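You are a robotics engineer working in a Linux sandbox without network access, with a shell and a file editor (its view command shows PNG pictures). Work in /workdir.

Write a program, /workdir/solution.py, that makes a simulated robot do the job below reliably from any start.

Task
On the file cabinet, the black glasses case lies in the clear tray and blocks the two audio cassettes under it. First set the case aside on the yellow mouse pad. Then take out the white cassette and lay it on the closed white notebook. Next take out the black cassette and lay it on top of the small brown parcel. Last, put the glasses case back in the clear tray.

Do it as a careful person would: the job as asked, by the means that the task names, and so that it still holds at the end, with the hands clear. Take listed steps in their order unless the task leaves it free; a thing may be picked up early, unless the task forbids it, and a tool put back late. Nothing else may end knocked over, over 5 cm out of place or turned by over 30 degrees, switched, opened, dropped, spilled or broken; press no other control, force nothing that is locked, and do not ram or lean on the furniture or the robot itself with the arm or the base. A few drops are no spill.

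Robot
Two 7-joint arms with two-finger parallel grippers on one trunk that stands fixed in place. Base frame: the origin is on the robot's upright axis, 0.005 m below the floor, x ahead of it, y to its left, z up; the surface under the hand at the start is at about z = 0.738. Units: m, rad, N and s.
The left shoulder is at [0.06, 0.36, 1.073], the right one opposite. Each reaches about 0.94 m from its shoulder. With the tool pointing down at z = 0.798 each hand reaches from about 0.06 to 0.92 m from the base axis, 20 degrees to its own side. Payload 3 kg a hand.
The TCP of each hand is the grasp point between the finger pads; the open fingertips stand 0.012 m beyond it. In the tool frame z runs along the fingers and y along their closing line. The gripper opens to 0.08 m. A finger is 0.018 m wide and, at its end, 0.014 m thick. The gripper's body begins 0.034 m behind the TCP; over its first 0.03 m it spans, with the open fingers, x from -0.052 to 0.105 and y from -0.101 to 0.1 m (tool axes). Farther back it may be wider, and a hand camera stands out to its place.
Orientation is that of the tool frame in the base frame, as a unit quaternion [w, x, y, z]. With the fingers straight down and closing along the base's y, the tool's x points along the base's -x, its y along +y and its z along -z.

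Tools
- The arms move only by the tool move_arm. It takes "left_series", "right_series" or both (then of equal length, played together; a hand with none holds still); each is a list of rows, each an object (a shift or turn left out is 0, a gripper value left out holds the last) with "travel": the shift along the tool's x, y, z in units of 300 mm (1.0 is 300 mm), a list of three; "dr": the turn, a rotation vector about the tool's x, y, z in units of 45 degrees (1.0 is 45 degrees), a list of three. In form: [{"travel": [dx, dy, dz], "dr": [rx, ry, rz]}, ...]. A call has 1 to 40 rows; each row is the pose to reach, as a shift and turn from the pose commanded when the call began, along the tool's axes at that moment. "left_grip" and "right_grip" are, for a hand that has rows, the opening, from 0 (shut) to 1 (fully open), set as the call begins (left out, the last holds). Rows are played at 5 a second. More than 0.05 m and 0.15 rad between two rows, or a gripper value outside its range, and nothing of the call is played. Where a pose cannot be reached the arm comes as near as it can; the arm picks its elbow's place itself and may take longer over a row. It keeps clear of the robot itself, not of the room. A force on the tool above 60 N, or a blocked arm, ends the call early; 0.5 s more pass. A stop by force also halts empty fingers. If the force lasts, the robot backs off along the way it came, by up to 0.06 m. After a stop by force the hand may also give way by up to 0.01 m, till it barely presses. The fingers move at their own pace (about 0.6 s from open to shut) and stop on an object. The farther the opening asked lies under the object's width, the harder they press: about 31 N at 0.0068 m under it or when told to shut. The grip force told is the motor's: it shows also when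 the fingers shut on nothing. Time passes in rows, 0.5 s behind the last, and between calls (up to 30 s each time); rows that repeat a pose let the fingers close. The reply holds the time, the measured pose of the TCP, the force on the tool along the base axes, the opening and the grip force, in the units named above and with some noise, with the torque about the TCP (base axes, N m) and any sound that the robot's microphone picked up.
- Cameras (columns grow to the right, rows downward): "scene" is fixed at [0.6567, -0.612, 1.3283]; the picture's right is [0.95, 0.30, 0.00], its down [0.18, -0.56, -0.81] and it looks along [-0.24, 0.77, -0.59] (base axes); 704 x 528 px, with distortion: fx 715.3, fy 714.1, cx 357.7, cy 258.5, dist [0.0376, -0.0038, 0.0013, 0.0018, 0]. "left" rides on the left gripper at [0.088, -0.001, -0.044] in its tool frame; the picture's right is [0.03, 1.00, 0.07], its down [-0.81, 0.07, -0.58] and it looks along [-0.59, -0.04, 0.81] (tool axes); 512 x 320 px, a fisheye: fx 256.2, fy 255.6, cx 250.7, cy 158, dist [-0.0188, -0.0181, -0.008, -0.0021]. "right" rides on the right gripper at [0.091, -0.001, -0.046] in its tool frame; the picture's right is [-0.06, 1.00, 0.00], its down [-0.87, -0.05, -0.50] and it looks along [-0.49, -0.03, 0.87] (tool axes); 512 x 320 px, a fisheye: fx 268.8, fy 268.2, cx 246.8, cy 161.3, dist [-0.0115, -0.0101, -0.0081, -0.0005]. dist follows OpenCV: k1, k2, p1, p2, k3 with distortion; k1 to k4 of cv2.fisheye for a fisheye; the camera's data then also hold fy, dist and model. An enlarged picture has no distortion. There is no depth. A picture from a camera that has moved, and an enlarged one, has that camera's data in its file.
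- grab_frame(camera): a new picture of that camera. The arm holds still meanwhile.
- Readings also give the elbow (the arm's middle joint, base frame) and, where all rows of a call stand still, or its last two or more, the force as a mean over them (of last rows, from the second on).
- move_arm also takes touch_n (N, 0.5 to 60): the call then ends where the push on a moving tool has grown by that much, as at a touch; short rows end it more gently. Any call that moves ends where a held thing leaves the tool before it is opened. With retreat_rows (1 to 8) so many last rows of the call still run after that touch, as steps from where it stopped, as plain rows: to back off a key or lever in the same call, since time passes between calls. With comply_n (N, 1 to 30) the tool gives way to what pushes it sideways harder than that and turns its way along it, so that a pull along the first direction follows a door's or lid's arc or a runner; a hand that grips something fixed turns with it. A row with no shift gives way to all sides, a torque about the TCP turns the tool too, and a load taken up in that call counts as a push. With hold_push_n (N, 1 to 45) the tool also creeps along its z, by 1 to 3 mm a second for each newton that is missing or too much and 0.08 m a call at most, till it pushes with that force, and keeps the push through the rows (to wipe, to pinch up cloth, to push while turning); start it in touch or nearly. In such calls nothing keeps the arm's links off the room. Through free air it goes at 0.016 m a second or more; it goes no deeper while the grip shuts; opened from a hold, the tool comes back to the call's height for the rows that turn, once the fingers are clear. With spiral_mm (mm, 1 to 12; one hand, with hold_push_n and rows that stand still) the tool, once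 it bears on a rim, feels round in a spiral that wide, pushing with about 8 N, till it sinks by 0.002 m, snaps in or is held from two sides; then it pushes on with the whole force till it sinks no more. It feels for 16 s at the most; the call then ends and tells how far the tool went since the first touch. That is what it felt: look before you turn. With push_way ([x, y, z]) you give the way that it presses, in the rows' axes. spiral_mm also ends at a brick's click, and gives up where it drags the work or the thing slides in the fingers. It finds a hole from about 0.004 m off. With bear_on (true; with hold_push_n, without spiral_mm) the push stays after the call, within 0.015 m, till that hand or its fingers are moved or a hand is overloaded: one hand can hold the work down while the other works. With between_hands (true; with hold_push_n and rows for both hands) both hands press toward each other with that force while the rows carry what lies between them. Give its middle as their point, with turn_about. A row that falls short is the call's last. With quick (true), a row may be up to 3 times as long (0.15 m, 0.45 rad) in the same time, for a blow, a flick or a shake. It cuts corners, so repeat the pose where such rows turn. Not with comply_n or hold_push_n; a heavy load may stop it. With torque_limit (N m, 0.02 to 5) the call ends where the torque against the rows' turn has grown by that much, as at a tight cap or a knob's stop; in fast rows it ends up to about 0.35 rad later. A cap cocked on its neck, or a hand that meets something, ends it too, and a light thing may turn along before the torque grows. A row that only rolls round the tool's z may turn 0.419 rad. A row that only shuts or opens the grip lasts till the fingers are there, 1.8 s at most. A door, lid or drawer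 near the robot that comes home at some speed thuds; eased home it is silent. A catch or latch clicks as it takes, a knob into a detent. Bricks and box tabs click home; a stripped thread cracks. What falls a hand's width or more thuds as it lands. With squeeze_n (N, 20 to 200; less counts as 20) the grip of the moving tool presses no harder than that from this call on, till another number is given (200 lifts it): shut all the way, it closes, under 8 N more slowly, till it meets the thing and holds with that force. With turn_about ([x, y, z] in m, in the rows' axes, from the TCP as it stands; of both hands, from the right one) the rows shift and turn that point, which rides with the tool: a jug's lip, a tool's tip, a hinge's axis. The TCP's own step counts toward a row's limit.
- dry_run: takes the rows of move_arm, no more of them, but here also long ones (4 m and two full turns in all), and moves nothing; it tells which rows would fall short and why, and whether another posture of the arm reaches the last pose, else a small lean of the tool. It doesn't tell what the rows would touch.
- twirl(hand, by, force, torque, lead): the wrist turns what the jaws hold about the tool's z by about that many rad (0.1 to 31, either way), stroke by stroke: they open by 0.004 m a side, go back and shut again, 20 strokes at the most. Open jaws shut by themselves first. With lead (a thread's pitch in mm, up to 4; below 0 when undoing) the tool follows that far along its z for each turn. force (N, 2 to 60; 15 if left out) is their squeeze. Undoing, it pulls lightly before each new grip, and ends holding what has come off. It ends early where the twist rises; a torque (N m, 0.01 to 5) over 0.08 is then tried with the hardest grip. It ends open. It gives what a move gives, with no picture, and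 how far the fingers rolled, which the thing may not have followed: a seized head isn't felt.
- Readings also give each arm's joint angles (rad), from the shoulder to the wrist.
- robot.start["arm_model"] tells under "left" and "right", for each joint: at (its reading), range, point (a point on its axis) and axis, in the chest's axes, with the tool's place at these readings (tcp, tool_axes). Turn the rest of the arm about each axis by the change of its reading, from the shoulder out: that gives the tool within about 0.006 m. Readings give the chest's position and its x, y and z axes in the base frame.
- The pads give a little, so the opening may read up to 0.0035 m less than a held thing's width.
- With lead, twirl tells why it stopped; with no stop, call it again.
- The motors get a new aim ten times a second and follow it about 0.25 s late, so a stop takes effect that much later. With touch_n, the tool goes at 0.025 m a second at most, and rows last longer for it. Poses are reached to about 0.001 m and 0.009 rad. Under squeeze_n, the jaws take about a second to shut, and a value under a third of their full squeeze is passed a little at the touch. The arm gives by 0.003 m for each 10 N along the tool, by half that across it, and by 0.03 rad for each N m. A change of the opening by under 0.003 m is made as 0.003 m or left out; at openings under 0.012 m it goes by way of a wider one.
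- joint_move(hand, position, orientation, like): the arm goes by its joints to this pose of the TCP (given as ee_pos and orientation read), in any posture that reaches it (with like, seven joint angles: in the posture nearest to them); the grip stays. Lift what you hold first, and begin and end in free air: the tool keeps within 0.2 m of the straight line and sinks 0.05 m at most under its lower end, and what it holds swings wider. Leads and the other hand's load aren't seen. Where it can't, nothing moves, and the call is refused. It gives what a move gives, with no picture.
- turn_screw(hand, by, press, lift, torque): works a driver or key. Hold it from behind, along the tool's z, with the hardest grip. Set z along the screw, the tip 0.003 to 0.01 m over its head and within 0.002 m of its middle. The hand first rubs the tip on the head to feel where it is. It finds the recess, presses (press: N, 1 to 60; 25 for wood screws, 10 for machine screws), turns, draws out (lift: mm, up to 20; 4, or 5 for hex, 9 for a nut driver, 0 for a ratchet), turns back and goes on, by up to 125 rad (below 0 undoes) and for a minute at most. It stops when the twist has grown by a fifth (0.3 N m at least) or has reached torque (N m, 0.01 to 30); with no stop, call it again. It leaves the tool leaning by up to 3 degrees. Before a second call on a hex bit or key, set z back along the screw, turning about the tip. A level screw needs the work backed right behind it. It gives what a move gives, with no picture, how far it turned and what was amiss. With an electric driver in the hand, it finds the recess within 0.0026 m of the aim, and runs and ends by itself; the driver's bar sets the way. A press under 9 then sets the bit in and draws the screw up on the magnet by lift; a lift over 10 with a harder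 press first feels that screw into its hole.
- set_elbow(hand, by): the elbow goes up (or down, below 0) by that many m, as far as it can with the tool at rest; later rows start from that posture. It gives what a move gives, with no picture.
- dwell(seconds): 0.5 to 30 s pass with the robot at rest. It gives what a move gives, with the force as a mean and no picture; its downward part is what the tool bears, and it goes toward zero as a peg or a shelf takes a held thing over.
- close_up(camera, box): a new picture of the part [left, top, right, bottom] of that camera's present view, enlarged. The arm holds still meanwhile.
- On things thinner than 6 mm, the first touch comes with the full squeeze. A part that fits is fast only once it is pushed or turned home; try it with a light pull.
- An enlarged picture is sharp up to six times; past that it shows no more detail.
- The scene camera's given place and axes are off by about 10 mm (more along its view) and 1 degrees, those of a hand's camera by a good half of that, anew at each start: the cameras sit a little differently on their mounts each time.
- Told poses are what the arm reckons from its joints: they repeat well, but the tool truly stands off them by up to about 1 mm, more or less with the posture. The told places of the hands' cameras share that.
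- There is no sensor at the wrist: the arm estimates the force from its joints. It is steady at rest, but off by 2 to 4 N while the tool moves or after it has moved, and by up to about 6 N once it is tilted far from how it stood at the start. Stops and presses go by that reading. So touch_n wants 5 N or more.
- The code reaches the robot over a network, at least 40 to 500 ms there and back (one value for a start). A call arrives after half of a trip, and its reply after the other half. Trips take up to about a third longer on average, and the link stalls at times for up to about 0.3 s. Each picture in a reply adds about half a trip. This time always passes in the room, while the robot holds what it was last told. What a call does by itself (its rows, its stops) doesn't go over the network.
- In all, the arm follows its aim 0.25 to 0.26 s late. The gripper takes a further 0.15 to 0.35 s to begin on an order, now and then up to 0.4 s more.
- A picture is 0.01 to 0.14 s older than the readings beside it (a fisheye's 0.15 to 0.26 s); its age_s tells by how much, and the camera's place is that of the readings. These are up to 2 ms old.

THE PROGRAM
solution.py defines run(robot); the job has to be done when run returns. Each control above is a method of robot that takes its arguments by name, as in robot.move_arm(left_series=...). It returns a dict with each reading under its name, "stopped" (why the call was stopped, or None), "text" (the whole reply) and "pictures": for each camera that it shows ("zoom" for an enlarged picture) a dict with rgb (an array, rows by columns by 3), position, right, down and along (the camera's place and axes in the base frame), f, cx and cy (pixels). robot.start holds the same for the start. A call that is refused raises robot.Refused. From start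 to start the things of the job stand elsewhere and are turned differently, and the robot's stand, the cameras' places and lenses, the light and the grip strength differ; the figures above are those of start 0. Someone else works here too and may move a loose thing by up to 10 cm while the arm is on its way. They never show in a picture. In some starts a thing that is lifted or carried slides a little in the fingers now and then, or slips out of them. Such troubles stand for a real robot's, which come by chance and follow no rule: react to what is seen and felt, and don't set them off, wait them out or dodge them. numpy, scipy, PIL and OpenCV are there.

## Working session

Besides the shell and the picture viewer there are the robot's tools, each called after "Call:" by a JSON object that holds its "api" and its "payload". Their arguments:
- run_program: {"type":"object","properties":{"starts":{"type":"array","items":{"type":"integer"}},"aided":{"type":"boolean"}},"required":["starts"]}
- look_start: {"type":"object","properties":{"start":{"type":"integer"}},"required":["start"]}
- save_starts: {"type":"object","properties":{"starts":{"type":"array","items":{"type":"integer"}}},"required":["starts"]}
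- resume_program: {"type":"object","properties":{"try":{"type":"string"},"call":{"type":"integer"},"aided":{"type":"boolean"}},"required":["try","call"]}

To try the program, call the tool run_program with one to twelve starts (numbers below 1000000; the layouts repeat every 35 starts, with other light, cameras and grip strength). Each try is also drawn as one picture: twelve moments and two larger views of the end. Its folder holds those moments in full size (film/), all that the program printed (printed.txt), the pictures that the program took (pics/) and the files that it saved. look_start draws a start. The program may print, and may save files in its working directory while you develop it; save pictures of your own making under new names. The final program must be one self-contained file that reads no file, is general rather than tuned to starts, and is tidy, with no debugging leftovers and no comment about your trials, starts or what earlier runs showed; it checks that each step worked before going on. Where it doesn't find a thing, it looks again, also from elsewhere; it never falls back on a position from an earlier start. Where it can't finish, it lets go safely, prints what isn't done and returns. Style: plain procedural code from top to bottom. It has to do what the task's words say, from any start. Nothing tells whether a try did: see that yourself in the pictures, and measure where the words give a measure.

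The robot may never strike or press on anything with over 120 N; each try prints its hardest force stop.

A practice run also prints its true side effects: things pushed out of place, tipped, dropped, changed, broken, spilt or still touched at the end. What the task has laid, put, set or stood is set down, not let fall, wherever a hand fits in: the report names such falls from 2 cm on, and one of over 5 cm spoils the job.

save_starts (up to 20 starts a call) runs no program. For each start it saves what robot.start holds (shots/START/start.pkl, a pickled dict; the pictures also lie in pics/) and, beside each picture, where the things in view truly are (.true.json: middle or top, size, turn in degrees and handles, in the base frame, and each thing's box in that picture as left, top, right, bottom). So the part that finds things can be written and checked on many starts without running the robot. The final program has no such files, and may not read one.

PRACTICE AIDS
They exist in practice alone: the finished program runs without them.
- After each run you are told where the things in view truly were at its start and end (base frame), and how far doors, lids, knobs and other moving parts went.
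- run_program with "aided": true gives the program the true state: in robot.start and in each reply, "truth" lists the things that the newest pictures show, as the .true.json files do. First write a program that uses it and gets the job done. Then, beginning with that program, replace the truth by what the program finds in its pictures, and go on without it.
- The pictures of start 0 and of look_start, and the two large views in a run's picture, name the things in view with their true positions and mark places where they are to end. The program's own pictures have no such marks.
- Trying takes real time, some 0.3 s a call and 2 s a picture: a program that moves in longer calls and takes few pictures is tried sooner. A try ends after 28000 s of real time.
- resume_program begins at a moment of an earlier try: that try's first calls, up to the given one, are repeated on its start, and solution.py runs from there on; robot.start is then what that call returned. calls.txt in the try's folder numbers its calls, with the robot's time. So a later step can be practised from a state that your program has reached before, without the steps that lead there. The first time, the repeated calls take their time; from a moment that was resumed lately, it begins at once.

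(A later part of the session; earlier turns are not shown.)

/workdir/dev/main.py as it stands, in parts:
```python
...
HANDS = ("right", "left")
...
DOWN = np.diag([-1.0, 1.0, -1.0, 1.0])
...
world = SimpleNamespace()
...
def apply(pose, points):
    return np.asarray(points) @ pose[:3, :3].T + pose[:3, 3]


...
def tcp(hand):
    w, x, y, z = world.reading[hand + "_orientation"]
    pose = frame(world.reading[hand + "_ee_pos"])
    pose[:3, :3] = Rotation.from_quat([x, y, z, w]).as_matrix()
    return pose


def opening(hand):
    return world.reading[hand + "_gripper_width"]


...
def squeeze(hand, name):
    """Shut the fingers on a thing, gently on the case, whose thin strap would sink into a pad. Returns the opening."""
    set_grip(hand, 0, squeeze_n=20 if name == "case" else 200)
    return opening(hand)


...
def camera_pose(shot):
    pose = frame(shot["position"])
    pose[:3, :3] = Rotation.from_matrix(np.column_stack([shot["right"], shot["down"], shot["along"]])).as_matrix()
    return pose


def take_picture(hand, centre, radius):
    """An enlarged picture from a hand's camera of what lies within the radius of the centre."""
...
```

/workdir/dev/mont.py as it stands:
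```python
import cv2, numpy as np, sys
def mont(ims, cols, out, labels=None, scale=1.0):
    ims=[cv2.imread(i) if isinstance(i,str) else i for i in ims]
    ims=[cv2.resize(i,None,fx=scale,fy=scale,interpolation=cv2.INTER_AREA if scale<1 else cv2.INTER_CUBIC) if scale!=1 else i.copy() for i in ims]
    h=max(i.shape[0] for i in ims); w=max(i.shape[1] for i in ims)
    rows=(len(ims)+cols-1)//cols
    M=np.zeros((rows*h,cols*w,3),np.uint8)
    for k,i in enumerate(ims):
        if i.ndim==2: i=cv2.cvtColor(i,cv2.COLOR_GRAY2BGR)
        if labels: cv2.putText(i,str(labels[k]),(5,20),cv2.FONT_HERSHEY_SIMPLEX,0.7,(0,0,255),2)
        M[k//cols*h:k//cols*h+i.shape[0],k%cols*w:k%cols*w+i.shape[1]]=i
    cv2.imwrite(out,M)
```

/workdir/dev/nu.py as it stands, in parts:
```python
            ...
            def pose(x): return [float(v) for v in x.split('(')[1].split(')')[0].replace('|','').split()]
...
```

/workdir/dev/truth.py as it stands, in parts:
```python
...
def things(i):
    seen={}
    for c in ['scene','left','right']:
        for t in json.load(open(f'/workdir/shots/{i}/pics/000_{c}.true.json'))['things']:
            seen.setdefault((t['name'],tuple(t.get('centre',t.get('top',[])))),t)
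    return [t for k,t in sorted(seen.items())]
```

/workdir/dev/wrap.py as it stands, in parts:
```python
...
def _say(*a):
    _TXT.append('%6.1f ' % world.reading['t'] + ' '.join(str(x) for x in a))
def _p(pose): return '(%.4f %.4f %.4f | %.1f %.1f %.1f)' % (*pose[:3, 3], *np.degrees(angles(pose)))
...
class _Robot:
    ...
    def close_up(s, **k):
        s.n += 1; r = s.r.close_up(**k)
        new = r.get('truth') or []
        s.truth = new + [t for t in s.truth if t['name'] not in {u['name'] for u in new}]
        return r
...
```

```bash
cd /workdir/dev; sed -n 830,1280p main.py
```

```text
    eases = [(0, 0), (tilt, 0), (-tilt, 0)] + [(0, 0.006)] * (name == "case")
    for (roll, higher), turn, lean, shift in product(eases, (0, np.pi), LEANS, GRIP_SHIFTS):
        if name == "case":
            if lean > 0 and shift < 0.09 * lean:  # the camera would come down on it
                continue
            middle = (0, -STRAP / 2, 0 if roll else 0.002 + higher)
        else:
            middle = (0, 0, TIP * np.cos(lean) + 0.007 * abs(np.sin(lean)) - 0.0025)
        yield (1.5 * (abs(lean) + bool(roll or higher)) + 1000 * shift**2 + 10 * abs(shift),
               frame(middle, roll=roll) @ frame(yaw=turn) @ tool_pose([-shift, 0, 0], 0, lean))


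def grips(name, lying, tree, margin):
    """Cost, hand and grasp, cheapest first, of the grips that leave the fingers a margin."""
    options = []
    for cost, grasp in grasps(name, lying):
        pose = lying @ grasp
        balls = np.vstack([finger_balls(pose, breadth(name) + extra) for extra in (0.003, -0.02)])
        room = clearance(tree, balls + [*max(0, margin) * lying[:3, 2], 0])
        if room > margin:
            cost += 1.5 * np.arccos(min(1, -pose[2, 2])) + 200 * max(0, 0.003 - room) + failures(pose)
            options += [(cost + pose_cost(hand, pose, tree), hand, grasp) for hand in HANDS]
    return sorted((option for option in options if option[0] < np.inf), key=lambda option: option[0])


def choose_plan(name, place, margin):
    """The hand and grasp with which to take a thing, and whether to the place or to a stopover."""
    tree = obstacles(name)
    targets = {place: 0}
    if STOPOVER[name] != place and not rests_on(name, STOPOVER[name]):
        targets[STOPOVER[name]] = 1.5
    best, plan = np.inf, None
    lying = world.things[name].pose
    for (cost, hand, grasp), (target, detour) in product(grips(name, lying, tree, margin), targets.items()):
        if cost + detour < best:
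            cost += detour + best_lay(hand, name, grasp, target, tree)[0]
            if cost < best:
                best = cost
                plan = SimpleNamespace(name=name, hand=hand, grasp=grasp, origin=lying @ grasp, target=target)
    return plan


def intrusion(name, lying, points):
    """How far the points reach into a thing from its sides; the round case rides over low steps."""
    half = world.things[name].size / 2
    local = np.abs(apply(np.linalg.inv(raised(lying, 0.007 if name == "case" else 0.002)), points))
    return np.min(half[:2] - local[local[:, 2] < half[2], :2], axis=1).max(initial=0)


def lies_over(places, pose):
    """Whether a pose is well within the area that the places span."""
    hull = ConvexHull(np.vstack([apply(world.things[place].pose, CORNERS * world.things[place].size)[:, :2]
                                 for place in places]))
    return np.all(hull.equations @ [*pose[:2, 3], 1] < -0.02)


def on_edge(name):
    return name in CASSETTES and abs(world.things[name].pose[2, 1]) > 0.6


def shoved(place):
    """How far a place is from where it was first seen."""
    return np.linalg.norm((world.things[place].pose - world.first_seen[place])[:2, 3])


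def is_push(way):
    """Whether a way runs along the thing's length, so that it can be pushed by its end."""
    shift = unit((way[-1] - way[0])[:3, 3])
    return all(abs(shift @ pose[:3, 0]) > 0.95 for pose in way)


def best_touch(name, way, pushed, tree):
    """The cost, hand, tool poses and opening with which to push a thing by its end, or drag it by its top."""
    thing = world.things[name]
    middle, across, normal = (thing.pose[:3, axis] for axis in (3, 1, 2))
    behind = way[0][:3, 0] * np.sign((way[0] - way[-1])[:3, 3] @ way[0][:3, 0])
    options = [(np.inf, None, None, None)]
    for quarter, lean, aside in product(range(4), LEANS, (0,) if name == "case" or pushed else (0, -0.018, 0.018)):
        lengthwise = quarter % 2
        if pushed:
            spot = middle + (thing.size[0] / 2 + 0.016 + 0.018 * lengthwise) * behind - 0.01 * on_edge(name) * UP
            spread, unsteady = 0.012 if lengthwise else 0.024, lengthwise != on_edge(name)
        else:
            spot = middle + thing.size[2] / 2 * normal + aside * across
            spread, unsteady = 0.066 if lengthwise else 0.012, 1 - lengthwise + 6 * abs(thing.pose[2, 1 - lengthwise])
        touch = tool_pose(spot + TIP * UP, angles(way[0])[0] + quarter * np.pi / 2, lean)
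        poses = [pose @ np.linalg.inv(way[0]) @ touch for pose in way]
        if min(map(parcel_room, through(poses, 0.01))) < 0.003:
            continue
        room = min(0, clearance(tree, np.vstack([finger_balls(pose, spread) for pose in poses])))
        cost = abs(lean) + 1.6 * unsteady + 50 * abs(aside) - 1000 * room + 5 * failures(touch)
        options += [(cost + max(pose_cost(hand, pose, tree) for pose in poses), hand, poses, spread) for hand in HANDS]
    return cheapest(options)


def way_into_the_open(name, level, rise, tree):
    """The easiest way by which a thing that lies about flat gets to where the fingers fit round it."""
    thing = world.things[name]
    near = tree.data[np.abs(tree.data[:, 2] - thing.pose[2, 3]) < rise + thing.size[2]]
    leeway = 0.052 - max(shoved("tray"), shoved("notebook"))  # what lies under a dragged thing may slide along
    moves = []
    for length, heading, turn in product(np.geomspace(0.008, 0.15, 12), range(0, 360, 15), (0, -0.5, 0.5, -1, 1)):
        shift = spatial(length * np.exp(1j * np.radians(heading)), 0)
        way = [level @ frame(share * shift, share * turn) for share in np.linspace(0, 1, 7)]
        moves.append((10 * length + 0.8 * abs(turn) + 200 * max(0, length - leeway), way, False))
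        if is_push(way) and length > 0.02 + 0.1 * abs(turn):
            moves.append((5 * length + 1.5 * abs(turn) + 3 * abs(unit(shift)[1]), way, True))
    best = np.inf, [], False
    for effort, way, pushed in sorted(moves, key=lambda move: move[0]):
        if effort >= best[0]:
            break
        end = way[-1] if lies_over(["notebook"], way[-1]) else raised(way[-1], -2 * rise)
        if intrusion(name, end, near) > 0.002 or not lies_over(PLACES, end):
            continue
        scrape = max(intrusion(name, pose, near) for pose in way)
        for cost, _, _ in grips(name, end, tree, 0.004)[:1] if scrape < 0.015 else []:
            cost += effort + 100 * scrape
            if cost < best[0]:
                best = cheapest([best, (cost + best_touch(name, way[::3], pushed, tree)[0] / 2, way, pushed)])
    return best[1:]


def way_out(name, tree):
    """The level poses through which to slide a thing that can't be gripped, and whether to push it."""
    thing, tray = world.things[name], world.things["tray"]
    middle, normal = thing.pose[:3, 3], thing.pose[:3, 2]
    rise = np.abs(thing.pose[2, :2]) @ [thing.size[0], 0 if name == "case" else thing.size[1]] / 2
    level = frame(middle + rise * UP, angles(thing.pose)[0])
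    if on_edge(name):  # lengthwise, till its middle is past the prop
        props = cKDTree(tree.data[tree.data[:, 2] > middle[2], :2])
        ends = [level @ frame([shift, 0, 0]) for shift in sorted(np.linspace(-0.15, 0.15, 31), key=abs)]
        ends = [end for room, end in product((0.05, 0.035), ends)
                if props.query(end[:2, 3])[0] > room and lies_over(PLACES, end)]
        return [level, ends[0]] if ends else [], True
    if normal[2] < 0.94:  # downhill, off whatever it leans on
        return [level, raised(level, 0.035, unit(normal * [1, 1, 0]))], False
    if lies_over(["tray"], level):  # a twist between the walls centres it
        opposed = tray.pose[:3, 0] @ level[:3, 0] < 0
        centred = raised(tray.pose, (level - tray.pose)[2, 3]) @ frame(yaw=np.pi * opposed)
        centred = raised(centred, np.clip((level - centred)[:3, 3] @ centred[:3, 0], -0.025, 0.025), centred[:3, 0])
        twist = (tray.size[1] - TRAY_TAPER - breadth(name)) / thing.size[0]
        return [level, centred @ frame(yaw=np.copysign(twist, centred[:3, 1] @ level[:3, 0])), centred], False
    way, pushed = way_into_the_open(name, level, rise, tree)
    if not way and shoved("notebook") < 0.025:  # make room by moving the notebook a little
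        away = level[:3, 1] * np.sign(level[:3, 1] @ (middle - tray.pose[:3, 3]))
        way = [level, raised(level, 0.02, away)]
    return way, pushed


# ---------------------------------------------------------------- handling

def touch_down(hand, pose, spread, beyond):
    """Bring the fingertips down to a pose, or a little beyond, by touch. Returns how much higher they stopped."""
    park(OTHER[hand])
    travel(hand, raised(pose, 0.06))
    set_grip(hand, spread)
    feel(hand, raised(pose, -beyond))
    excess = (tcp(hand) - pose)[2, 3]
    if abs(excess) > 0.008:
        world.failed_grips.append(pose)
        raise Setback("the fingertips did not come down where they should")
    return excess


def draw_off_wall(name):
    """Centre a cassette in the tray, with one finger on it and one outside the wall. Returns whether it can."""
    thing, tray, tree = world.things[name], world.things["tray"], obstacles(name)
    along, across, level = apply(np.linalg.inv(tray.pose) @ thing.pose, [0, 0, thing.size[2] / 2])
    if name == "case" or thing.pose[2, 2] < 0.94 or abs(across) < 0.004 or not lies_over(["tray"], thing.pose):
        return False
    spot = [along, -np.sign(across) * (tray.size[1] / 2 + 0.005 - OPEN / 2), level + TIP]
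    poses = [tray.pose @ tool_pose(spot, turn, lean) for turn, lean in product((0, np.pi), LEANS)]
    cost, hand, pose = cheapest((pose_cost(hand, pose, tree) + 5 * (pose[2, 2] + failures(pose)), hand, pose)
                                for hand, pose in product(HANDS, poses))
    if cost == np.inf or len(world.failed_grips) > 3:
        return False
    touch_down(hand, pose, OPEN, 0.01)
    drawn = raised(tcp(hand), -across / 2, tray.pose[:3, 1])
    play(hand, [tcp(hand)] * 3 + between(tcp(hand), drawn, 0.002), **DRAG)
    set_grip(hand, OPEN - 0.005 - abs(across))
    glide(hand, raised(tcp(hand), 0.08))
    return True


def nudge(name):
    """Slide a thing out of a tight spot. Returns whether there was a way."""
    thing, tree = world.things[name], obstacles(name)
    way, pushed = way_out(name, tree)
    if not way or (shoved("tray") > 0.03 and not pushed):
        return False
    cost, hand, poses, spread = best_touch(name, way, pushed, tree)
    if cost == np.inf:
        return False
    excess = touch_down(hand, poses[0], spread, 0 if pushed else 0.01)
    if pushed:  # the fingers came down a little behind it
        poses.append(raised(poses[-1], 0.008, unit((way[-1] - way[0])[:3, 3])))
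    play(hand, [raised(pose, excess) for pose in through(poses, 0.002)], **(TOUCH if pushed else DRAG))
    glide(hand, raised(tcp(hand), 0.08))
    set_grip(hand, OPEN)
    thing.pose = way[-1] @ np.linalg.inv(way[0]) @ thing.pose
    return True


def tip_over(name, place):
    """Pinch a cassette that stands on its edge, and lean it on its back where there is room. Returns whether it can."""
    thing, tree = world.things[name], obstacles(name)
    if not on_edge(name):
        return False
    side = np.sign(thing.pose[2, 1])
    leaning = frame([0, -side * 0.01, thing.size[1] / 2], roll=side * np.pi / 3)
    options = []
    for hand, turn, lean, shift in product(HANDS, (0, np.pi), LEANS, (-0.038, -0.02, 0, 0.02, 0.038)):
        grasp = frame([shift, side * thing.size[1] / 2, 0], roll=-side * np.pi / 2) @ tool_pose(np.zeros(3), turn, lean)
        pose = thing.pose @ grasp
        cost = pose_cost(hand, pose, tree) if clearance(tree, finger_balls(pose, 0.02)) > 0.004 else np.inf
        for target, yaw in product((place, "tray"), (0, np.pi)):
            goal = surface(target) @ frame(yaw=yaw) @ leaning @ grasp
            options.append((cost + abs(lean) + 10 * abs(shift) + pose_cost(hand, goal, tree), hand, grasp, goal))
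    cost, hand, grasp, goal = cheapest(options)
    if cost == np.inf:
        return False
    pose = thing.pose @ grasp
    park(OTHER[hand])
    travel(hand, raised(pose, -0.05, pose[:3, 2]))
    set_grip(hand, 0.028)
    feel(hand, pose)
    if abs(squeeze(hand, name) - thing.size[2]) > 0.004:
        set_grip(hand, 0.028)
        raise Setback(f"the fingers missed the edge of the {LABEL[name]}")
    world.held = SimpleNamespace(name=name, hand=hand, grasp=grasp, origin=pose)
    travel(hand, raised(goal, 0.04))
    feel(hand, raised(goal, -0.012))
    world.held = None
    set_grip(hand, 0.04)
    glide(hand, raised(tcp(hand), -0.06, tcp(hand)[:3, 2]))
    set_grip(hand, OPEN)
    return True


def pick_up(plan):
    """Look at the thing from just above it and grip it, unless it has been moved. Returns whether it is held."""
    name, hand = plan.name, plan.hand
    planned = world.things[name].pose
    park(OTHER[hand])
    travel(hand, raised(plan.origin, 0.08, planned[:3, 2]))
    if not look_at(name) or differ(planned, world.things[name].pose):
        return False
    thing = world.things[name]
    pose, normal = thing.pose @ plan.grasp, thing.pose[:3, 2]
    set_grip(hand, breadth(name) + 0.007)
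    glide(hand, raised(pose, 0.07, normal))
    feel(hand, raised(pose, 0.005, normal))
    if not differ(tcp(hand), raised(pose, 0.01, normal)):
        set_grip(hand, breadth(name) + 0.003)  # the tray's walls slope inward
        feel(hand, pose)
    if (tcp(hand) - pose)[:3, 3] @ normal < 0.004:
        if thing.size[1] - 0.008 < squeeze(hand, name) < breadth(name) + 0.004:
            world.held = altered(plan, grasp=np.linalg.inv(thing.pose) @ tcp(hand))
            return True
        set_grip(hand, opening(hand) + 0.01)
    raise Setback(f"the fingers did not get round the {LABEL[name]}")


def still_holding():
    return squeeze(world.held.hand, world.held.name) > 0.006


def aim():
    """See how the thing sits in the fingers now. Returns the tool's pose that lays it on its target."""
    held = world.held
    hand, name, thing = held.hand, held.name, world.things[held.name]
    pictures = [take_picture(side, thing.pose[:3, 3], 0.1) for side in (hand, OTHER[hand])]
    guesses = [altered(thing, pose=thing.pose @ frame([slide, 0, 0], 0, pitch))
               for slide, pitch in product((0, -0.007, 0.007), (0, -0.15, 0.15))]
    seen = best_fit(fit(name, guess, pictures, [0.006, 0.004] + FINE, GRIPPED)[0] for guess in guesses)
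    pose = seen.pose if seen.support > 0.65 else thing.pose
    yaw, pitch, _ = angles(pose)
    tree = obstacles(name)
    for share in (1, 0.5, 0):  # level it as far as the arm's reach allows
        grasp = np.linalg.inv(frame(pose[:3, 3], yaw, share * pitch)) @ tcp(hand)
        cost, goal = best_lay(hand, name, grasp, held.target, tree)
        if cost < np.inf:
            held.grasp = grasp
            return goal
    return lay_pose()


def lay_pose():
    held = world.held
    cost, goal = best_lay(held.hand, held.name, held.grasp, held.target, obstacles(held.name))
    if cost == np.inf:
        raise Setback(f"the {LABEL[held.target]} is out of reach with this grip")
    return goal


def work_loose(hand, name):
    """Lift the open hand a little; as long as the thing comes up with it, set it down again and rock the hand."""
    thing, rest, tree = world.things[name], tcp(hand), obstacles(name)
    for _ in range(4):
        glide(hand, raised(rest, 0.025))
        pictures = [take_picture(side, thing.pose[:3, 3], 0.1) for side in HANDS]
        guesses = [altered(thing, pose=raised(thing.pose, rise)) for rise in (0, 0.025)]
        seen = best_fit(fit(name, guess, pictures, [0.008, 0.004] + FINE, LOOSE)[0] for guess in guesses)
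        if seen.support < 0.65 or (seen.pose - thing.pose)[2, 3] < 0.012:
            return
        rocked = [rest @ frame(pitch=pitch) for pitch in 0.45 * np.sin(np.linspace(0, 2 * np.pi, 39))]
        feel(hand, rest)
        play(hand, through([rest] + [pose for pose in rocked if pose_cost(hand, pose, tree) < 2], 0.01), touch_n=15)


def release():
    """Open just enough to clear the thing, the case's strap included, and lift the hand off."""
    hand, name = world.held.hand, world.held.name
    width = opening(hand)
    overhang = breadth(name) - 0.002 - width
    world.held = None
    if name == "case" and overhang > 0.004:  # the strap lies over a finger: back out from under it
        set_grip(hand, width + 0.006)
        feel(hand, raised(tcp(hand), -0.008))
        set_grip(hand, width + overhang + 0.005)
        glide(hand, raised(tcp(hand), overhang / 2, -world.things[name].pose[:3, 1]))
    else:
        set_grip(hand, width + 0.01)
    clear = raised(tcp(hand), 0.08)
    if name == "case":
        work_loose(hand, name)
    glide(hand, clear)


def target_stays():
    """Whether the target is still where it was. In doubt, look from higher up, where less of it is hidden."""
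    hand, target = world.held.hand, world.held.target
    planned = world.things[target]
    if not look_at(target) or differ(planned.pose, world.things[target].pose):
        world.things[target] = planned
        travel(hand, raised(tcp(hand), 0.1))
        if not look_at(target):
            raise Setback(f"the {LABEL[target]} is not where it was")
        if differ(planned.pose, world.things[target].pose):
            return False
    world.things[target] = planned  # that was seen with nothing in the way
    return True


def put_down():
    """Carry the held thing over its target, check that this is still there, and set it down by touch."""
    hand, name, target = world.held.hand, world.held.name, world.held.target
    hover = 0.052 if target == "tray" else 0.03
    for _ in range(4):
        travel(hand, raised(lay_pose(), hover))
        if not target_stays():
            continue
        goal = aim()
        glide(hand, raised(goal, hover - 0.008))
        if still_holding() and feel(hand, raised(goal, -0.012)) and tcp(hand)[2, 3] < goal[2, 3] + 0.012:
            release()
            return
        if not still_holding():
            raise Setback(f"the {LABEL[name]} slipped out")
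    raise Setback(f"the {LABEL[name]} does not come down on the {LABEL[target]}")


def back_off():
    """Put back what is still held, and lift the hands clear."""
    if world.held and still_holding():
        hand = world.held.hand
        with suppress(Setback):
            travel(hand, raised(world.held.origin, 0.055))
        feel(hand, raised(tcp(hand), world.top - tcp(hand)[2, 3]))
        release()
    world.held = None
    for hand in HANDS:
        if tcp(hand)[2, 3] < world.top + 0.13:
            play(hand, between(tcp(hand), raised(tcp(hand), world.top + 0.14 - tcp(hand)[2, 3]), 0.015))
        set_grip(hand, OPEN)
        lift_elbow(hand)


def transfer(name, place):
    """Move a thing to a place, and look again after each try till it is seen to rest there."""
    survey()
    world.failed_grips = []
    laid = False
    for _ in range(16):
        locate(name)
        park(*HANDS)
        locate(place)
        if laid and rests_on(name, place):
            return
        for other in PLACES:
            if other != place:
                look_at(other)
        laid, plan = False, choose_plan(name, place, 0.004 * len(world.failed_grips) - 0.001)
        try:
            if not plan:
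                if tip_over(name, place) or draw_off_wall(name) or nudge(name):
                    world.failed_grips = []
                    continue
                survey()
                plan = choose_plan(name, place, -0.005)
                if not plan:
                    break
            if pick_up(plan):
                put_down()
                laid = True
        except Setback as setback:
            print(f"Trying the {LABEL[name]} again: {setback}")
            world.failed_grips += [plan.origin] if plan else []
            back_off()
    if not rests_on(name, place):
        raise Setback(f"the {LABEL[name]} could not be brought to the {LABEL[place]}")


def with_retry(action, *arguments):
    """Do something; if it fails, clear the hands and do it once more."""
    try:
        action(*arguments)
    except Setback as setback:
        print(f"Beginning the step again: {setback}")
        back_off()
        action(*arguments)


def run(robot):
    world.robot, world.reading, world.held = robot, robot.start, None
    world.things, world.top = {}, WORK_MIDDLE[2]
    world.clutter = {hand: np.zeros((0, 3)) for hand in HANDS}
    world.correction = {hand: np.zeros(13) for hand in HANDS}
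    world.mount = {hand: np.linalg.inv(tcp(hand)) @ camera_pose(robot.start["pictures"][hand]) for hand in HANDS}
    undone = list(STEPS)
    try:
        with_retry(explore)
        for name, place in STEPS:
            with_retry(transfer, name, place)
            undone.remove((name, place))
        for name, place in STEPS[1:]:
            undone = [(name, place)]
            locate(name)
            locate(place)
            if not rests_on(name, place):
                transfer(name, place)
        print("Done: the cassettes lie on the notebook and the parcel, and the glasses case is back in the tray.")
    except (Setback, robot.Refused) as setback:
        print(f"Stopped: {setback}.")
        print("Not done:", "; ".join(f"{LABEL[name]} to the {LABEL[place]}" for name, place in undone))
    with suppress(Setback, robot.Refused):
        back_off()
        park(*HANDS)
```

```bash
cd /workdir/dev; cat wrap.py; cat sum.sh; cat s2.sh; cat ed.py; cat vl.py
```

```text
# ======== development wrapper
import pickle, time, builtins, traceback
_LOG, _PICS, _TXT = [], [], []
def _say(*a):
    _TXT.append('%6.1f ' % world.reading['t'] + ' '.join(str(x) for x in a))
def _p(pose): return '(%.4f %.4f %.4f | %.1f %.1f %.1f)' % (*pose[:3, 3], *np.degrees(angles(pose)))
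def _wrap(name):
    def deco(f):
        orig = globals()[name]
        globals()[name] = lambda *a, **k: f(orig, *a, **k)
    return deco
_NAMES = {'case': 'glasses case', 'pad': 'mouse pad', 'notebook': 'notebook', 'parcel': 'small parcel', 'tray': 'clear tray', 'white': 'audio cassette', 'black': 'audio cassette'}
def _err(name, pose):
    T = [t for t in _R.truth if t['name'] == _NAMES[name]]
    if not T: return ''
    t = min(T, key=lambda t: np.linalg.norm(pose[:3, 3] - t['centre']))
    return 'ERR %s yaw %.0f tilt %s' % (((pose[:3, 3] - t['centre']) @ pose[:3, :3] * 1000).round().astype(int), (np.degrees(angles(pose)[0]) - t['yaw'] + 45) % 90 - 45, t.get('tilt'))
class _Robot:
    def __init__(s, r): s.r, s.start, s.Refused, s.truth, s.n = r, r.start, r.Refused, [], 0
    def move_arm(s, **k):
        s.n += 1; r = s.r.move_arm(**k)
        extra = [l for l in r['text'].split('chest axes')[-1].split('\n')[1:] if l.strip()]
        if (r['stopped'] and 'touch_n' not in k) or any('ound' in l for l in extra): _say('  STOP call', s.n, (r['stopped'] or '')[:70], [l for l in extra if 'ound' in l])
        return r
    def set_elbow(s, **k):
        s.n += 1; r = s.r.set_elbow(**k); q = r[k['hand'] + '_joint angles']
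        if abs(q[2]) > 0.5 or r['stopped']: _say('  elbow', q[:3], r['stopped'])
        return r
    def close_up(s, **k):
        s.n += 1; r = s.r.close_up(**k)
        new = r.get('truth') or []
        s.truth = new + [t for t in s.truth if t['name'] not in {u['name'] for u in new}]
        return r
def _things(): return {n: (t.pose.copy(), t.size.copy(), t.support) for n, t in world.things.items()}
@_wrap('take_picture')
def _(o, hand, *a):
    p = o(hand, *a); p.id = len(_PICS); _PICS.append({**vars(p), 'rgb': cv2.imencode('.jpg', p.rgb.astype(np.uint8), [1, 97])[1], 'hand': hand}); return p
@_wrap('recognise')
def _(o, name, pictures, radius):
    before = _things(); ok = o(name, pictures, radius); t = world.things[name]
    _LOG.append(dict(kind='recognise', name=name, pics=[p.id for p in pictures], radius=radius, before=before, after=_things(), ok=ok, top=world.top, truth=_R.truth))
    d = np.linalg.norm((before[name][0] - t.pose)[:3, 3])
    _say('  see#%d' % (len(_LOG) - 1), name, '%.2f' % t.support if ok else 'FAILED', _p(t.pose), 'L %.3f' % t.size[0], 'MOVED %.3f' % d if d > 0.01 and before[name][2] else '', _err(name, t.pose))
    return ok
@_wrap('raised_points')
def _(o, pictures):
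    X = o(pictures); _LOG.append(dict(kind='survey', pics=[p.id for p in pictures], points=X.astype(np.float32), top=world.top, things=_things(), truth=_R.truth)); return X
@_wrap('fit')
def _(o, name, thing, pictures, reaches, slack):
    r = o(name, thing, pictures, reaches, slack)
    if slack is WITH_CAMERA: _say('calib', len(pictures), '%.3f' % r[0].support, _p(small_move(r[1][:6])), (r[1][6:] * 1000).round(1), _err(name, r[0].pose))
    _R.fits.append(r[0]); del _R.fits[:-9]
    return r
@_wrap('choose_plan')
def _(o, name, place, leeway):
    t0 = time.process_time(); p = o(name, place, leeway)
    _LOG.append(dict(kind='plan', name=name, place=place, things=_things(), clutter=dict(world.clutter), top=world.top, correction=world.correction, arm_model=world.robot.start['arm_model'], mount=world.mount, reading={k: v for k, v in world.reading.items() if k not in ('pictures', 'truth')}))
    if p:
        tree = obstacles(name); G = world.things[name].pose @ p.grasp; c, Q = best_lay(p.hand, name, p.grasp, p.target, tree)
        _say('PLAN#%d' % (len(_LOG) - 1), name, p.target, p.hand, 'call', _R.n, _p(p.grasp @ DOWN), 'cost %.2f %.2f' % (pose_cost(p.hand, G, tree), c), 'room %.3f %.3f' % (clearance(tree, arm_balls(p.hand, G)), clearance(tree, arm_balls(p.hand, Q))), 'finger %.4f' % clearance(tree, finger_balls(G, breadth(name) + 0.003)), '%.1fs' % (time.process_time() - t0))
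    else: _say('PLAN#%d NONE' % (len(_LOG) - 1), name, 'call', _R.n)
    return p
@_wrap('way_out')
def _(o, name, tree):
    t0 = time.process_time(); r, u = o(name, tree); _say('NUDGE', len(r), r and _p(np.linalg.inv(r[0]) @ r[-1]), 'push' if u else 'drag', '%.1fs' % (time.process_time() - t0)); return r, u
@_wrap('draw_off_wall')
def _(o, name):
    was = _p(np.linalg.inv(world.things['tray'].pose) @ world.things[name].pose); r = o(name)
    if r: _say('NUDGE drawn', was)
    return r
@_wrap('work_loose')
def _(o, hand, name):
    n = _R.n; o(hand, name); b = best_fit(_R.fits[-2:]); _say('  loose' if _R.n - n < 4 else 'STOP clung', _R.n - n, '%.2f %.4f' % (b.support, (b.pose - world.things[name].pose)[2, 3]))
@_wrap('tip_over')
def _(o, *a):
    r = o(*a)
    if r: _say('NUDGE tipped over')
    return r
@_wrap('feel')
def _(o, hand, goal, *a, **k):
    r = o(hand, goal, *a, **k); _say('  feel', ((tcp(hand) - goal)[:3, 3] * 1000).round(1), (world.reading['stopped'] or ':').split(':')[1][:16]); return r
@_wrap('pick_up')
def _(o, plan):
    r = o(plan)
    if r: _say('  grip %.4f of %.4f force' % (opening(plan.hand), world.things[plan.name].size[1]), world.reading[plan.hand + '_grip_force'], 'call', _R.n)
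    return r
@_wrap('aim')
def _(o):
    h = world.held; was = world.things[h.name].pose.copy(); before = _things(); r = o(); b = max(_R.fits, key=lambda f: f.support)
    _LOG.append(dict(kind='aim', name=h.name, pics=[len(_PICS) - 2, len(_PICS) - 1], before=before, after={h.name: (b.pose, b.size, b.support)}, top=world.top))
    _say('  aim#%d %.2f' % (len(_LOG) - 1, b.support), _p(np.linalg.inv(was) @ b.pose), 'w %.4f' % opening(h.hand), _err(h.name, b.pose)); return r
@_wrap('follow')
def _(o, hand, poses):
    if len(poses) > 6:
        tree = obstacles(world.held and world.held.name)
        room = clearance(tree, np.vstack([arm_balls(hand, p) for p in poses]))
        if room < 0.008: _say('  tight %.3f' % room)
        if world.held: _say('  carry height %.3f' % (max((p @ np.linalg.inv(world.held.grasp))[2, 3] for p in poses) - world.things[world.held.name].size[2] / 2 - world.top))
    try: return o(hand, poses)
    except Setback as e:
        if 'fell short' in str(e): _say('STOP short', len(poses), _p(tcp(hand) @ DOWN), _p(poses[-1] @ DOWN), world.reading[hand + '_joint angles'], repr(world.reading['text'].split('left_ee_pos')[0]), repr(world.reading['text'].split('chest axes')[-1][50:]))
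        raise
def print(*a):
    _say('PRINT', *a)
    if not str(a[0]).startswith('Trying'): builtins.print(*a)
@_wrap('run')
def _(o, robot):
    global _R
    _R = _Robot(robot); _R.fits = []
    try:
        if 'RESUME' in globals():
            e = pickle.load(open('/workdir/runs/%s/log.pkl' % RESUME[0], 'rb'))[0][RESUME[1]]
            _R.start = {'arm_model': e.get('arm_model') or pickle.load(open('/workdir/shots/0/start.pkl', 'rb'))['arm_model'], **robot.start, 'pictures': {h: robot.grab_frame(camera=h)['pictures'][h] for h in HANDS}}
            world.robot, world.reading, world.held, world.top, world.clutter, world.failed_grips = _R, _R.start, None, e['top'], e['clutter'], []
            world.things = {n: SimpleNamespace(pose=p, size=s, support=u) for n, (p, s, u) in e['things'].items()}
            world.mount = {h: np.linalg.inv(tcp(h)) @ camera_pose(_R.start['pictures'][h]) for h in HANDS}
            if 'correction' in e: world.correction = e['correction']
            else:
                C = [[float(x) for x in l.split('(')[1].split(')')[0].replace('|', '').split()] for l in open('/workdir/runs/%s/trace.txt' % RESUME[0]) if 'calib' in l]
                world.correction = {h: frame(c[:3], *np.radians(c[3:])) for h, c in zip(HANDS, C)}
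            world.correction = {h: np.r_[c[:3, 3], angles(c)[::-1], [0] * 7] if c.ndim == 2 else c for h, c in world.correction.items()}; world.first_seen = {p: world.things[p].pose for p in PLACES}
            experiment()
        else: o(_R)
    except Exception: _say(traceback.format_exc()); print('CRASH', traceback.format_exc()[-100:])
    finally:
        _say('cpu', time.process_time())
        open('trace.txt', 'w').write('\n'.join(_TXT) + '\n'); pickle.dump((_LOG, _PICS), open('log.pkl', 'wb'))
#!/bin/bash
for d in /workdir/runs/$1*; do echo "== ${d##*/} plans $(grep -c PLAN $d/trace.txt)"; grep -E "DROP|NUDGE|STOP|PRINT [^D]|FAILED|MOVED|tight|NONE|Error|elbow" $d/trace.txt | grep -vE "see#3 |on purpose" | sed -E 's/ +/ /g; s/L 0\.[0-9]+ //; s/PRINT Trying the//; s/stopped in row//' | cut -c1-125 | head -${2:-30}; done
#!/bin/bash
grep -E "DROP|NUDGE|STOP|PRINT [^D]|FAILED|MOVED|PLAN|Error" /workdir/runs/$1/trace.txt | grep -vE "see#3 |on purpose" | sed -E 's/^ *[0-9.]+ +//; s/ +/ /g; s/L 0\.[0-9]+ //; s/PRINT Trying the.*again: (the fingers did not get round.*)?/RETRY /; s/stopped in row//; s/ERR.*//; s/[0-9.]+s$//; s/(0\.[0-9]{3})[0-9]/\1/g; s/cost \S+ \S+//; s/([ (-])0\./\1./g' | cut -c1-110
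def edit(*pairs,f='/workdir/dev/main.py'):
    s=open(f).read()
    for a,b in zip(pairs[::2],pairs[1::2]):
        assert s.count(a)==1,(s.count(a),a)
        s=s.replace(a,b)
    open(f,'w').write(s)
from lg import *
ims=[];lab=[]
for a in sys.argv[1:]:
    d,ks=a.split(':'); L,pic=load('/workdir/runs/'+d)
    for k in ks.split(','):
        e=L[int(k)]
        for i in e['pics']: ims.append(draw(pic(i),e['name'],T(e['after'][e['name']]))); lab.append(d[4:]+'#'+k)
mont(ims,4 if len(ims)<=12 else 6,'/workdir/tmp/a.png',lab,0.8 if len(ims)<=12 else 0.6)
```

```bash
cd /workdir/dev; cut -c1-200 ../runs/042_start181/trace.txt | head -70; echo; cut -c1-200 ../runs/042_start191/trace.txt | sed -n 15,50p
```

```text
  29.0   see#2 pad 1.00 (0.5234 -0.0824 0.7395 | 72.0 0.0 0.0) L 0.193  ERR [-7 -2  0] yaw -0 tilt 0
  59.2 calib 8 0.996 (0.0040 0.0043 -0.0010 | 0.2 -0.0 0.0) [-0.  -0.  -0.   0.   0.4  0.1  0. ] ERR [ 0  1 -1] yaw -0 tilt 0
  62.8   see#3 pad 0.99 (0.5124 -0.0640 0.7383 | 72.1 0.0 0.0) L 0.189 MOVED 0.015 ERR [ 7 14 -1] yaw 0 tilt 0
  89.8 calib 8 0.991 (0.0011 0.0049 -0.0058 | 0.2 0.3 -0.6) [-0.   0.   0.   0.  -1.  -0.1  0. ] ERR [1 0 0] yaw 0 tilt 0
  95.9   see#4 case 0.97 (0.8620 -0.0547 0.7855 | -133.4 -0.4 -8.7) L 0.155  ERR [-1  1 -1] yaw -0 tilt 0
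  95.9   see#5 tray 0.87 (0.8604 -0.0546 0.7610 | 46.7 0.0 0.0) L 0.197  ERR [1 1 0] yaw -0 tilt 0
  95.9   see#6 notebook 0.95 (0.6582 0.1376 0.7438 | 48.1 0.0 0.0) L 0.204  ERR [-1  3  0] yaw 0 tilt 0
  95.9   see#7 parcel 0.98 (0.8928 0.2022 0.7675 | 36.7 0.0 0.0) L 0.128  ERR [0 0 0] yaw -0 tilt 0
 122.4   see#10 case 0.98 (0.8618 -0.0545 0.7857 | -132.9 0.0 -7.3) L 0.155  ERR [-1  0 -1] yaw 0 tilt 0
 122.4   see#11 pad 0.99 (0.5237 -0.0743 0.7390 | 71.9 0.0 0.0) L 0.195  ERR [1 1 0] yaw -0 tilt 0
 122.4   see#12 notebook 0.94 (0.6584 0.1376 0.7438 | 48.1 0.0 0.0) L 0.204  ERR [-1  3  0] yaw 0 tilt 0
 122.4   see#13 parcel 0.98 (0.8929 0.2023 0.7675 | 36.8 0.0 0.0) L 0.128  ERR [0 0 0] yaw -0 tilt 0
 122.4   see#14 tray 0.87 (0.8604 -0.0546 0.7610 | 46.7 0.0 0.0) L 0.196  ERR [1 1 0] yaw -0 tilt 0
 122.4 PLAN#15 case pad right call 89 (0.0300 -0.0050 0.0020 | 180.0 -17.2 0.0) cost 1.39 0.08 room 0.004 0.037 finger 0.0107 0.1s
 134.1   see#16 case 0.97 (0.8618 -0.0544 0.7860 | -133.7 -0.3 -8.4) L 0.156  ERR [-1  0 -1] yaw -1 tilt 0
 144.0   feel [ 0.5  1.1 -0.1] 
 146.2   feel [ 0.1 -0.7  0.1] 
 147.6   grip 0.0673 of 0.0601 force 18.8 call 98
 147.6   carry height 0.140
 147.6   STOP call 99 stopped in row 8 (right hand): the held thing left the tool; the comma []
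 150.5 PRINT Trying the glasses case again: stopped in row 8 (right hand): the held thing left the tool; the commanded pose is now the measured one
 161.1   feel [ 1.  -0.2 45.6]  the force on th
 164.1   feel [0.4 0.2 8. ]  the force on th
 169.1   loose 3 0.18 -0.0015
 173.4   see#17 case 0.90 (0.8060 0.0198 0.7825 | 37.8 1.5 33.4) L 0.154 MOVED 0.094 ERR [0 0 0] yaw -0 tilt 149
 178.9   see#18 pad 0.99 (0.5238 -0.0743 0.7390 | 71.9 0.0 0.0) L 0.195  ERR [1 0 0] yaw -0 tilt 0
 178.9   see#19 notebook 0.95 (0.6583 0.1377 0.7438 | 48.1 0.0 0.0) L 0.204  ERR [-1  3  0] yaw 0 tilt 0
 178.9   see#20 parcel 0.98 (0.8929 0.2022 0.7675 | 36.8 0.0 0.0) L 0.128  ERR [0 0 0] yaw -0 tilt 0
 178.9   see#21 tray 0.85 (0.8212 -0.0130 0.7610 | 38.7 0.0 0.0) L 0.196 MOVED 0.057 ERR [-1  0  0] yaw -0 tilt 0
 178.9 PLAN#22 case pad right call 123 (-0.0300 -0.0050 0.0000 | 2.6 -17.0 -9.0) cost 5.14 0.07 room -0.009 0.035 finger 0.0058 0.1s
 185.9   see#23 case 0.90 (0.8062 0.0197 0.7822 | 37.4 1.9 36.0) L 0.155  ERR [ 0 -1  0] yaw -1 tilt 149
 194.9   feel [ 9.1 -8.9 19.2]  the force on th
 194.9 PRINT Trying the glasses case again: the fingers did not get round the glasses case
 199.0   see#24 case 0.93 (0.8052 0.0223 0.7823 | 36.9 2.1 37.2) L 0.154  ERR [ 0  0 -1] yaw -1 tilt 149
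 204.5   see#25 pad 0.99 (0.5237 -0.0742 0.7390 | 71.9 0.0 0.0) L 0.195  ERR [1 1 0] yaw -0 tilt 0
 204.5   see#26 notebook 0.94 (0.6583 0.1377 0.7438 | 48.1 0.0 0.0) L 0.204  ERR [-1  3  0] yaw 0 tilt 0
 204.5   see#27 parcel 0.98 (0.8930 0.2022 0.7675 | 36.7 0.0 0.0) L 0.128  ERR [0 0 0] yaw -0 tilt 0
 204.5   see#28 tray 0.84 (0.8203 -0.0108 0.7610 | 38.5 0.0 0.0) L 0.196  ERR [0 1 0] yaw -0 tilt 0
 204.5 PLAN#29 NONE case call 143
 204.5 NUDGE 2 (0.0017 -0.0350 0.0000 | 0.0 0.0 0.0) drag 0.0s
 229.1 PLAN#32 NONE case call 159
 229.1 PRINT Beginning the step again: the glasses case could not be brought to the mouse pad
 257.1   see#35 case 0.94 (0.8060 0.0217 0.7817 | 37.6 1.2 35.9) L 0.154  ERR [ 1 -1 -1] yaw -0 tilt 149
 257.1   see#36 pad 0.99 (0.5237 -0.0744 0.7390 | 71.9 0.0 0.0) L 0.195  ERR [1 0 0] yaw -0 tilt 0
 257.1   see#37 notebook 0.94 (0.6582 0.1374 0.7438 | 48.1 0.0 0.0) L 0.204  ERR [-1  3  0] yaw 0 tilt 0
 257.1   see#38 parcel 0.98 (0.8924 0.2022 0.7675 | 36.8 0.0 0.0) L 0.128  ERR [0 1 0] yaw -0 tilt 0
 257.1   see#39 tray 0.82 (0.8203 -0.0109 0.7610 | 38.5 0.0 0.0) L 0.196  ERR [0 1 0] yaw -0 tilt 0
 257.1 PLAN#40 NONE case call 187
 257.1 NUDGE 2 (0.0010 -0.0350 0.0000 | 0.0 0.0 0.0) drag 0.0s
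 285.2 PLAN#43 NONE case call 203
 285.2 PRINT Stopped: the glasses case could not be brought to the mouse pad.
 285.2 PRINT Not done: glasses case to the mouse pad; white cassette to the notebook; black cassette to the parcel; glasses case to the tray
 290.9 cpu 48.192995735

 128.5   see#16 case 0.96 (0.8674 -0.1027 0.7871 | -138.3 -0.3 -8.2) L 0.161  ERR [ 0 -1  1] yaw -0 tilt 1
 138.1   feel [0.4 0.  0. ] 
 140.4   feel [0.5 0.5 0.2] 
 142.0   grip 0.0706 of 0.0622 force 17.1 call 97
 142.0   carry height 0.071
 142.0   STOP call 98 stopped in row 15 (right hand): the held thing left the tool; the comm []
 145.4 PRINT Trying the glasses case again: stopped in row 15 (right hand): the held thing left the tool; the commanded pose is now the measured one
 146.4   carry height 0.086
 157.8   feel [ 0.7  0.1 43.9]  the force on th
 160.5   feel [ 0.4 -0.2  7.9]  the force on th
 165.1   loose 3 0.29 0.0292
 170.2   see#17 case FAILED (0.8675 -0.1026 0.7781 | -136.9 0.9 -6.5) L 0.161  ERR [-135  127   28] yaw 5 tilt 15
 177.9   see#18 case FAILED (0.8675 -0.1026 0.7781 | -136.9 0.9 -6.5) L 0.161  ERR [-135  127   28] yaw 5 tilt 15
 192.2   see#19 case 0.95 (0.6800 -0.0989 0.7621 | -141.9 5.7 6.9) L 0.161 MOVED 0.188 ERR [ 0 -2 -1] yaw 0 tilt 15
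 198.4   see#20 pad 0.95 (0.5707 -0.1075 0.7380 | 6.3 0.0 0.0) L 0.204  ERR [1 1 1] yaw 0 tilt 0
 198.4   see#21 notebook 0.96 (0.7041 0.0469 0.7427 | -44.8 0.0 0.0) L 0.202  ERR [-1 -3  1] yaw 0 tilt 0
 198.4   see#22 parcel 0.98 (0.8180 0.2060 0.7664 | -16.6 0.0 0.0) L 0.129  ERR [0 0 0] yaw 0 tilt 0
 198.4   see#23 tray 0.84 (0.8473 -0.0740 0.7599 | 46.4 0.0 0.0) L 0.205 MOVED 0.033 ERR [1 2 0] yaw -1 tilt 0
 198.4 PLAN#24 case pad right call 133 (0.0000 -0.0050 0.0020 | 180.0 0.0 0.0) cost 0.00 0.01 room 0.040 0.055 finger 0.0072 0.3s
 204.6   see#25 case 0.95 (0.6800 -0.0989 0.7651 | -142.4 4.2 6.4) L 0.160  ERR [ 0 -1  2] yaw -0 tilt 15
 214.2   feel [-0.1  0.7  1.2] 
 217.3   feel [-0.4 -0.5 -0.3] 
 218.5   grip 0.0722 of 0.0618 force 16.2 call 142
 218.5   carry height 0.059
 221.7   see#26 pad 0.93 (0.5702 -0.1091 0.7380 | 6.0 0.0 0.0) L 0.204  ERR [0 0 1] yaw 0 tilt 0
 221.7   aim#27 0.93 (-0.0003 0.0005 -0.0016 | 0.0 0.7 -0.3) w 0.0722 ERR [ 1 -1  1] yaw 0 tilt 7
 228.0   feel [ 0.3 -0.1 12.3]  the force on th
 230.7   loose 3 0.93 0.0007
 232.6   see#28 case 0.95 (0.5714 -0.1152 0.7612 | -174.2 -0.3 -9.1) L 0.160  ERR [ 1 -1  2] yaw -0 tilt 1
 238.0   see#29 pad 0.95 (0.5700 -0.1076 0.7380 | 6.3 0.0 0.0) L 0.203  ERR [0 1 1] yaw 0 tilt 0
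 259.5   see#32 white 0.99 (0.8677 -0.0980 0.7614 | -133.3 -0.0 -0.1) L 0.100  ERR [ 0 -2  1] yaw -0 tilt 0
 259.5   see#33 notebook 0.96 (0.7036 0.0467 0.7427 | -44.8 0.0 0.0) L 0.202  ERR [-1 -3  1] yaw 0 tilt 0
 259.5   see#34 pad 0.96 (0.5700 -0.1083 0.7380 | 6.3 0.0 0.0) L 0.203  ERR [0 1 1] yaw 0 tilt 0
 259.5   see#35 parcel 0.99 (0.8175 0.2059 0.7664 | -16.6 0.0 0.0) L 0.129  ERR [0 0 0] yaw 0 tilt 0
 259.5   see#36 tray 0.84 (0.8473 -0.0745 0.7599 | 46.6 0.0 0.0) L 0.205  ERR [0 2 0] yaw -0 tilt 0
 259.5 PLAN#37 NONE white call 187
```

```bash
cd /workdir/runs; ls 042_start181 042_start181/film; sed -n 92,110p 042_start181/calls.txt | cut -c1-300; cat ../dev/lg.py
```

```text
042_start181:
calls.txt
film
film.png
log.pkl
pics
printed.txt
solution.py
trace.txt

042_start181/film:
00_0s.png
01_22s.png
02_43s.png
03_63s.png
04_80s.png
05_100s.png
06_116s.png
07_144s.png
08_171s.png
09_205s.png
10_250s.png
11_291s.png
92 134.3 s close_up
93 135.6 s move_arm
94 136.8 s move_arm
95 144.0 s move_arm
96 145.0 s move_arm
97 146.2 s move_arm
98 147.6 s move_arm
99 150.5 s move_arm
100 151.5 s move_arm
101 153.7 s move_arm
102 161.1 s move_arm
103 162.5 s move_arm
104 164.1 s move_arm
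105 166.1 s move_arm
106 167.7 s move_arm
107 169.1 s move_arm
108 169.2 s close_up
109 169.3 s close_up
110 171.2 s move_arm
import pickle,glob,sys,time
sys.path.insert(0,'/workdir/dev')
from mont import mont
exec(open('/workdir/dev/main.py').read())
np.set_printoptions(precision=1,suppress=True,linewidth=170)
def load(d):
    L,P=pickle.load(open(d+'/log.pkl','rb'))
    return L,(lambda i: SimpleNamespace(**{'motions':np.eye(13,6),**P[i],'rgb':cv2.imdecode(P[i]['rgb'],1).astype(np.float32)}))
def setw(things,top):
    world.things={n:SimpleNamespace(pose=p.copy(),size=s.copy(),support=u) for n,(p,s,u) in things.items()}; world.top=top
def bgr(p): return p.rgb[...,::-1].astype(np.uint8).copy()
def draw(p,name,t,im=None,col=(0,255,0)):
    im=bgr(p) if im is None else im; X=outline(name,t.size,t.pose,p)[0]
    for u,s in zip(project(p,X),in_sight(p,X)): cv2.circle(im,tuple(np.clip(u,-999,999).round().astype(int)),1,col if s else (0,0,255),-1)
    return im
def T(v): return SimpleNamespace(pose=v[0],size=v[1],support=v[2])
def P_(pose): return '(%.4f %.4f %.4f | %.1f %.1f %.1f)' % (*pose[:3, 3], *np.degrees(angles(pose)))
```

```bash
cd /workdir/dev; ls ../runs/042_start181/pics | sed -n 1,200p | tr '\n' ' ' | cut -c1-1500; cat x6.py; cat mont.py
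```

```text
000_left.json 000_left.png 000_right.json 000_right.png 000_scene.json 000_scene.png 005_zoom.json 005_zoom.png 007_zoom.json 007_zoom.png 010_zoom.json 010_zoom.png 012_zoom.json 012_zoom.png 015_zoom.json 015_zoom.png 017_zoom.json 017_zoom.png 019_zoom.json 019_zoom.png 022_zoom.json 022_zoom.png 023_zoom.json 023_zoom.png 026_zoom.json 026_zoom.png 028_zoom.json 028_zoom.png 031_zoom.json 031_zoom.png 034_zoom.json 034_zoom.png 037_zoom.json 037_zoom.png 041_zoom.json 041_zoom.png 044_zoom.json 044_zoom.png 047_zoom.json 047_zoom.png 051_zoom.json 051_zoom.png 055_zoom.json 055_zoom.png 058_zoom.json 058_zoom.png 061_zoom.json 061_zoom.png 063_zoom.json 063_zoom.png 066_zoom.json 066_zoom.png 068_zoom.json 068_zoom.png 072_zoom.json 072_zoom.png 073_zoom.json 073_zoom.png 074_zoom.json 074_zoom.png 075_zoom.json 075_zoom.png 079_zoom.json 079_zoom.png 081_zoom.json 081_zoom.png 084_zoom.json 084_zoom.png 087_zoom.json 087_zoom.png 090_zoom.json 090_zoom.png 092_zoom.json 092_zoom.png 094_zoom.json 094_zoom.png 097_zoom.json 097_zoom.png 098_zoom.json 098_zoom.png 099_zoom.json 099_zoom.png 100_zoom.json 100_zoom.png 101_zoom.json 101_zoom.png 102_zoom.json 102_zoom.png 103_zoom.json 103_zoom.png 104_zoom.json 104_zoom.png 105_zoom.json 105_zoom.png 106_zoom.json 106_zoom.png 107_zoom.json 107_zoom.png 110_zoom.json 110_zoom.png 111_zoom.json 111_zoom.png 130_zoom.json 130_zoom.png 131_zoom.json 131_zoom.png 136_zoom.json 136_zoom.png 137_zoom.json 137_zoom.png 139_zoom.js
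def risen(hand, name, lift):
    thing = world.things[name]
    pictures = [take_picture(side, thing.pose[:3, 3], 0.1) for side in HANDS]
    fits = [fit(name, altered(thing, pose=raised(thing.pose, rise)), pictures, [0.008, 0.004] + FINE, LOOSE)[0] for rise in (0, lift)]
    _say('RISEN', [('%.2f' % f.support, '%.4f' % (f.pose - thing.pose)[2, 3]) for f in fits], _err(name, thing.pose), opening(hand))
    return best_fit(fits).pose[2, 3] > thing.pose[2, 3] + lift / 2
def experiment():
    hand = 'right'; c = world.things['case']; c.pose = frame([0.554, -0.0972, 0.753], np.radians(133.3))
    low = raised(tcp(hand), -0.08)
    glide(hand, raised(low, 0.02)); set_grip(hand, 0.08)
    for pitch in (0.25, -0.25, 0.45, -0.45):
        feel(hand, raised(low, -0.01))
        r = play(hand, [raised(low, -0.003) @ frame(pitch=p) for p in np.linspace(0, pitch, 12)], touch_n=25); _say('pitched', pitch, _p(np.linalg.inv(low) @ tcp(hand)), bool(r), world.reading['right_force'], world.reading['right_moment'])
        glide(hand, raised(low, 0.02))
        if not risen(hand, 'case', 0.02): break
import cv2, numpy as np, sys
def mont(ims, cols, out, labels=None, scale=1.0):
    ims=[cv2.imread(i) if isinstance(i,str) else i for i in ims]
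    ims=[cv2.resize(i,None,fx=scale,fy=scale,interpolation=cv2.INTER_AREA if scale<1 else cv2.INTER_CUBIC) if scale!=1 else i.copy() for i in ims]
    h=max(i.shape[0] for i in ims); w=max(i.shape[1] for i in ims)
    rows=(len(ims)+cols-1)//cols
    M=np.zeros((rows*h,cols*w,3),np.uint8)
    for k,i in enumerate(ims):
        if i.ndim==2: i=cv2.cvtColor(i,cv2.COLOR_GRAY2BGR)
        if labels: cv2.putText(i,str(labels[k]),(5,20),cv2.FONT_HERSHEY_SIMPLEX,0.7,(0,0,255),2)
        M[k//cols*h:k//cols*h+i.shape[0],k%cols*w:k%cols*w+i.shape[1]]=i
    cv2.imwrite(out,M)
```

```bash
cd /workdir/dev; cat > x7.py <<'E'
def snap(tag):
    r = _R.r
    c = world.things['case'].pose[:3, 3] if 0 else tcp('right')[:3, 3]
    ims = [take_picture(h, c, 0.12).rgb for h in HANDS]
    s = r.grab_frame(camera='scene')['pictures']['scene']
    P = camera_pose(s); l = apply(np.linalg.inv(P), c); u = np.array([s['cx'], s['cy']]) + s['f'] * l[:2] / l[2]
    z = r.close_up(camera='scene', box=[int(max(0, u[0] - 110)), int(max(0, u[1] - 80)), int(min(703, u[0] + 110)), int(u[1] + 85)])
    ims.append(z['pictures']['zoom']['rgb'])
    for k, i in enumerate(ims): cv2.imwrite('%s_%d.png' % (tag, k), np.asarray(i)[..., ::-1].astype(np.uint8))
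    _say(tag, opening('right'), _p(tcp('right') @ DOWN), world.reading['right_force'], world.reading['right_moment'], [(t['centre'], t['yaw'], t.get('tilt')) for t in z.get('truth') or [] if t['name'] == 'glasses case'])
def experiment():
    snap('a')
    _say(squeeze('right', 'case'))
    snap('b')
E
(cat main.py wrap.py x7.py; echo "RESUME=('042_start181',15)") > ../solution.py
```

```text
(no output)
```

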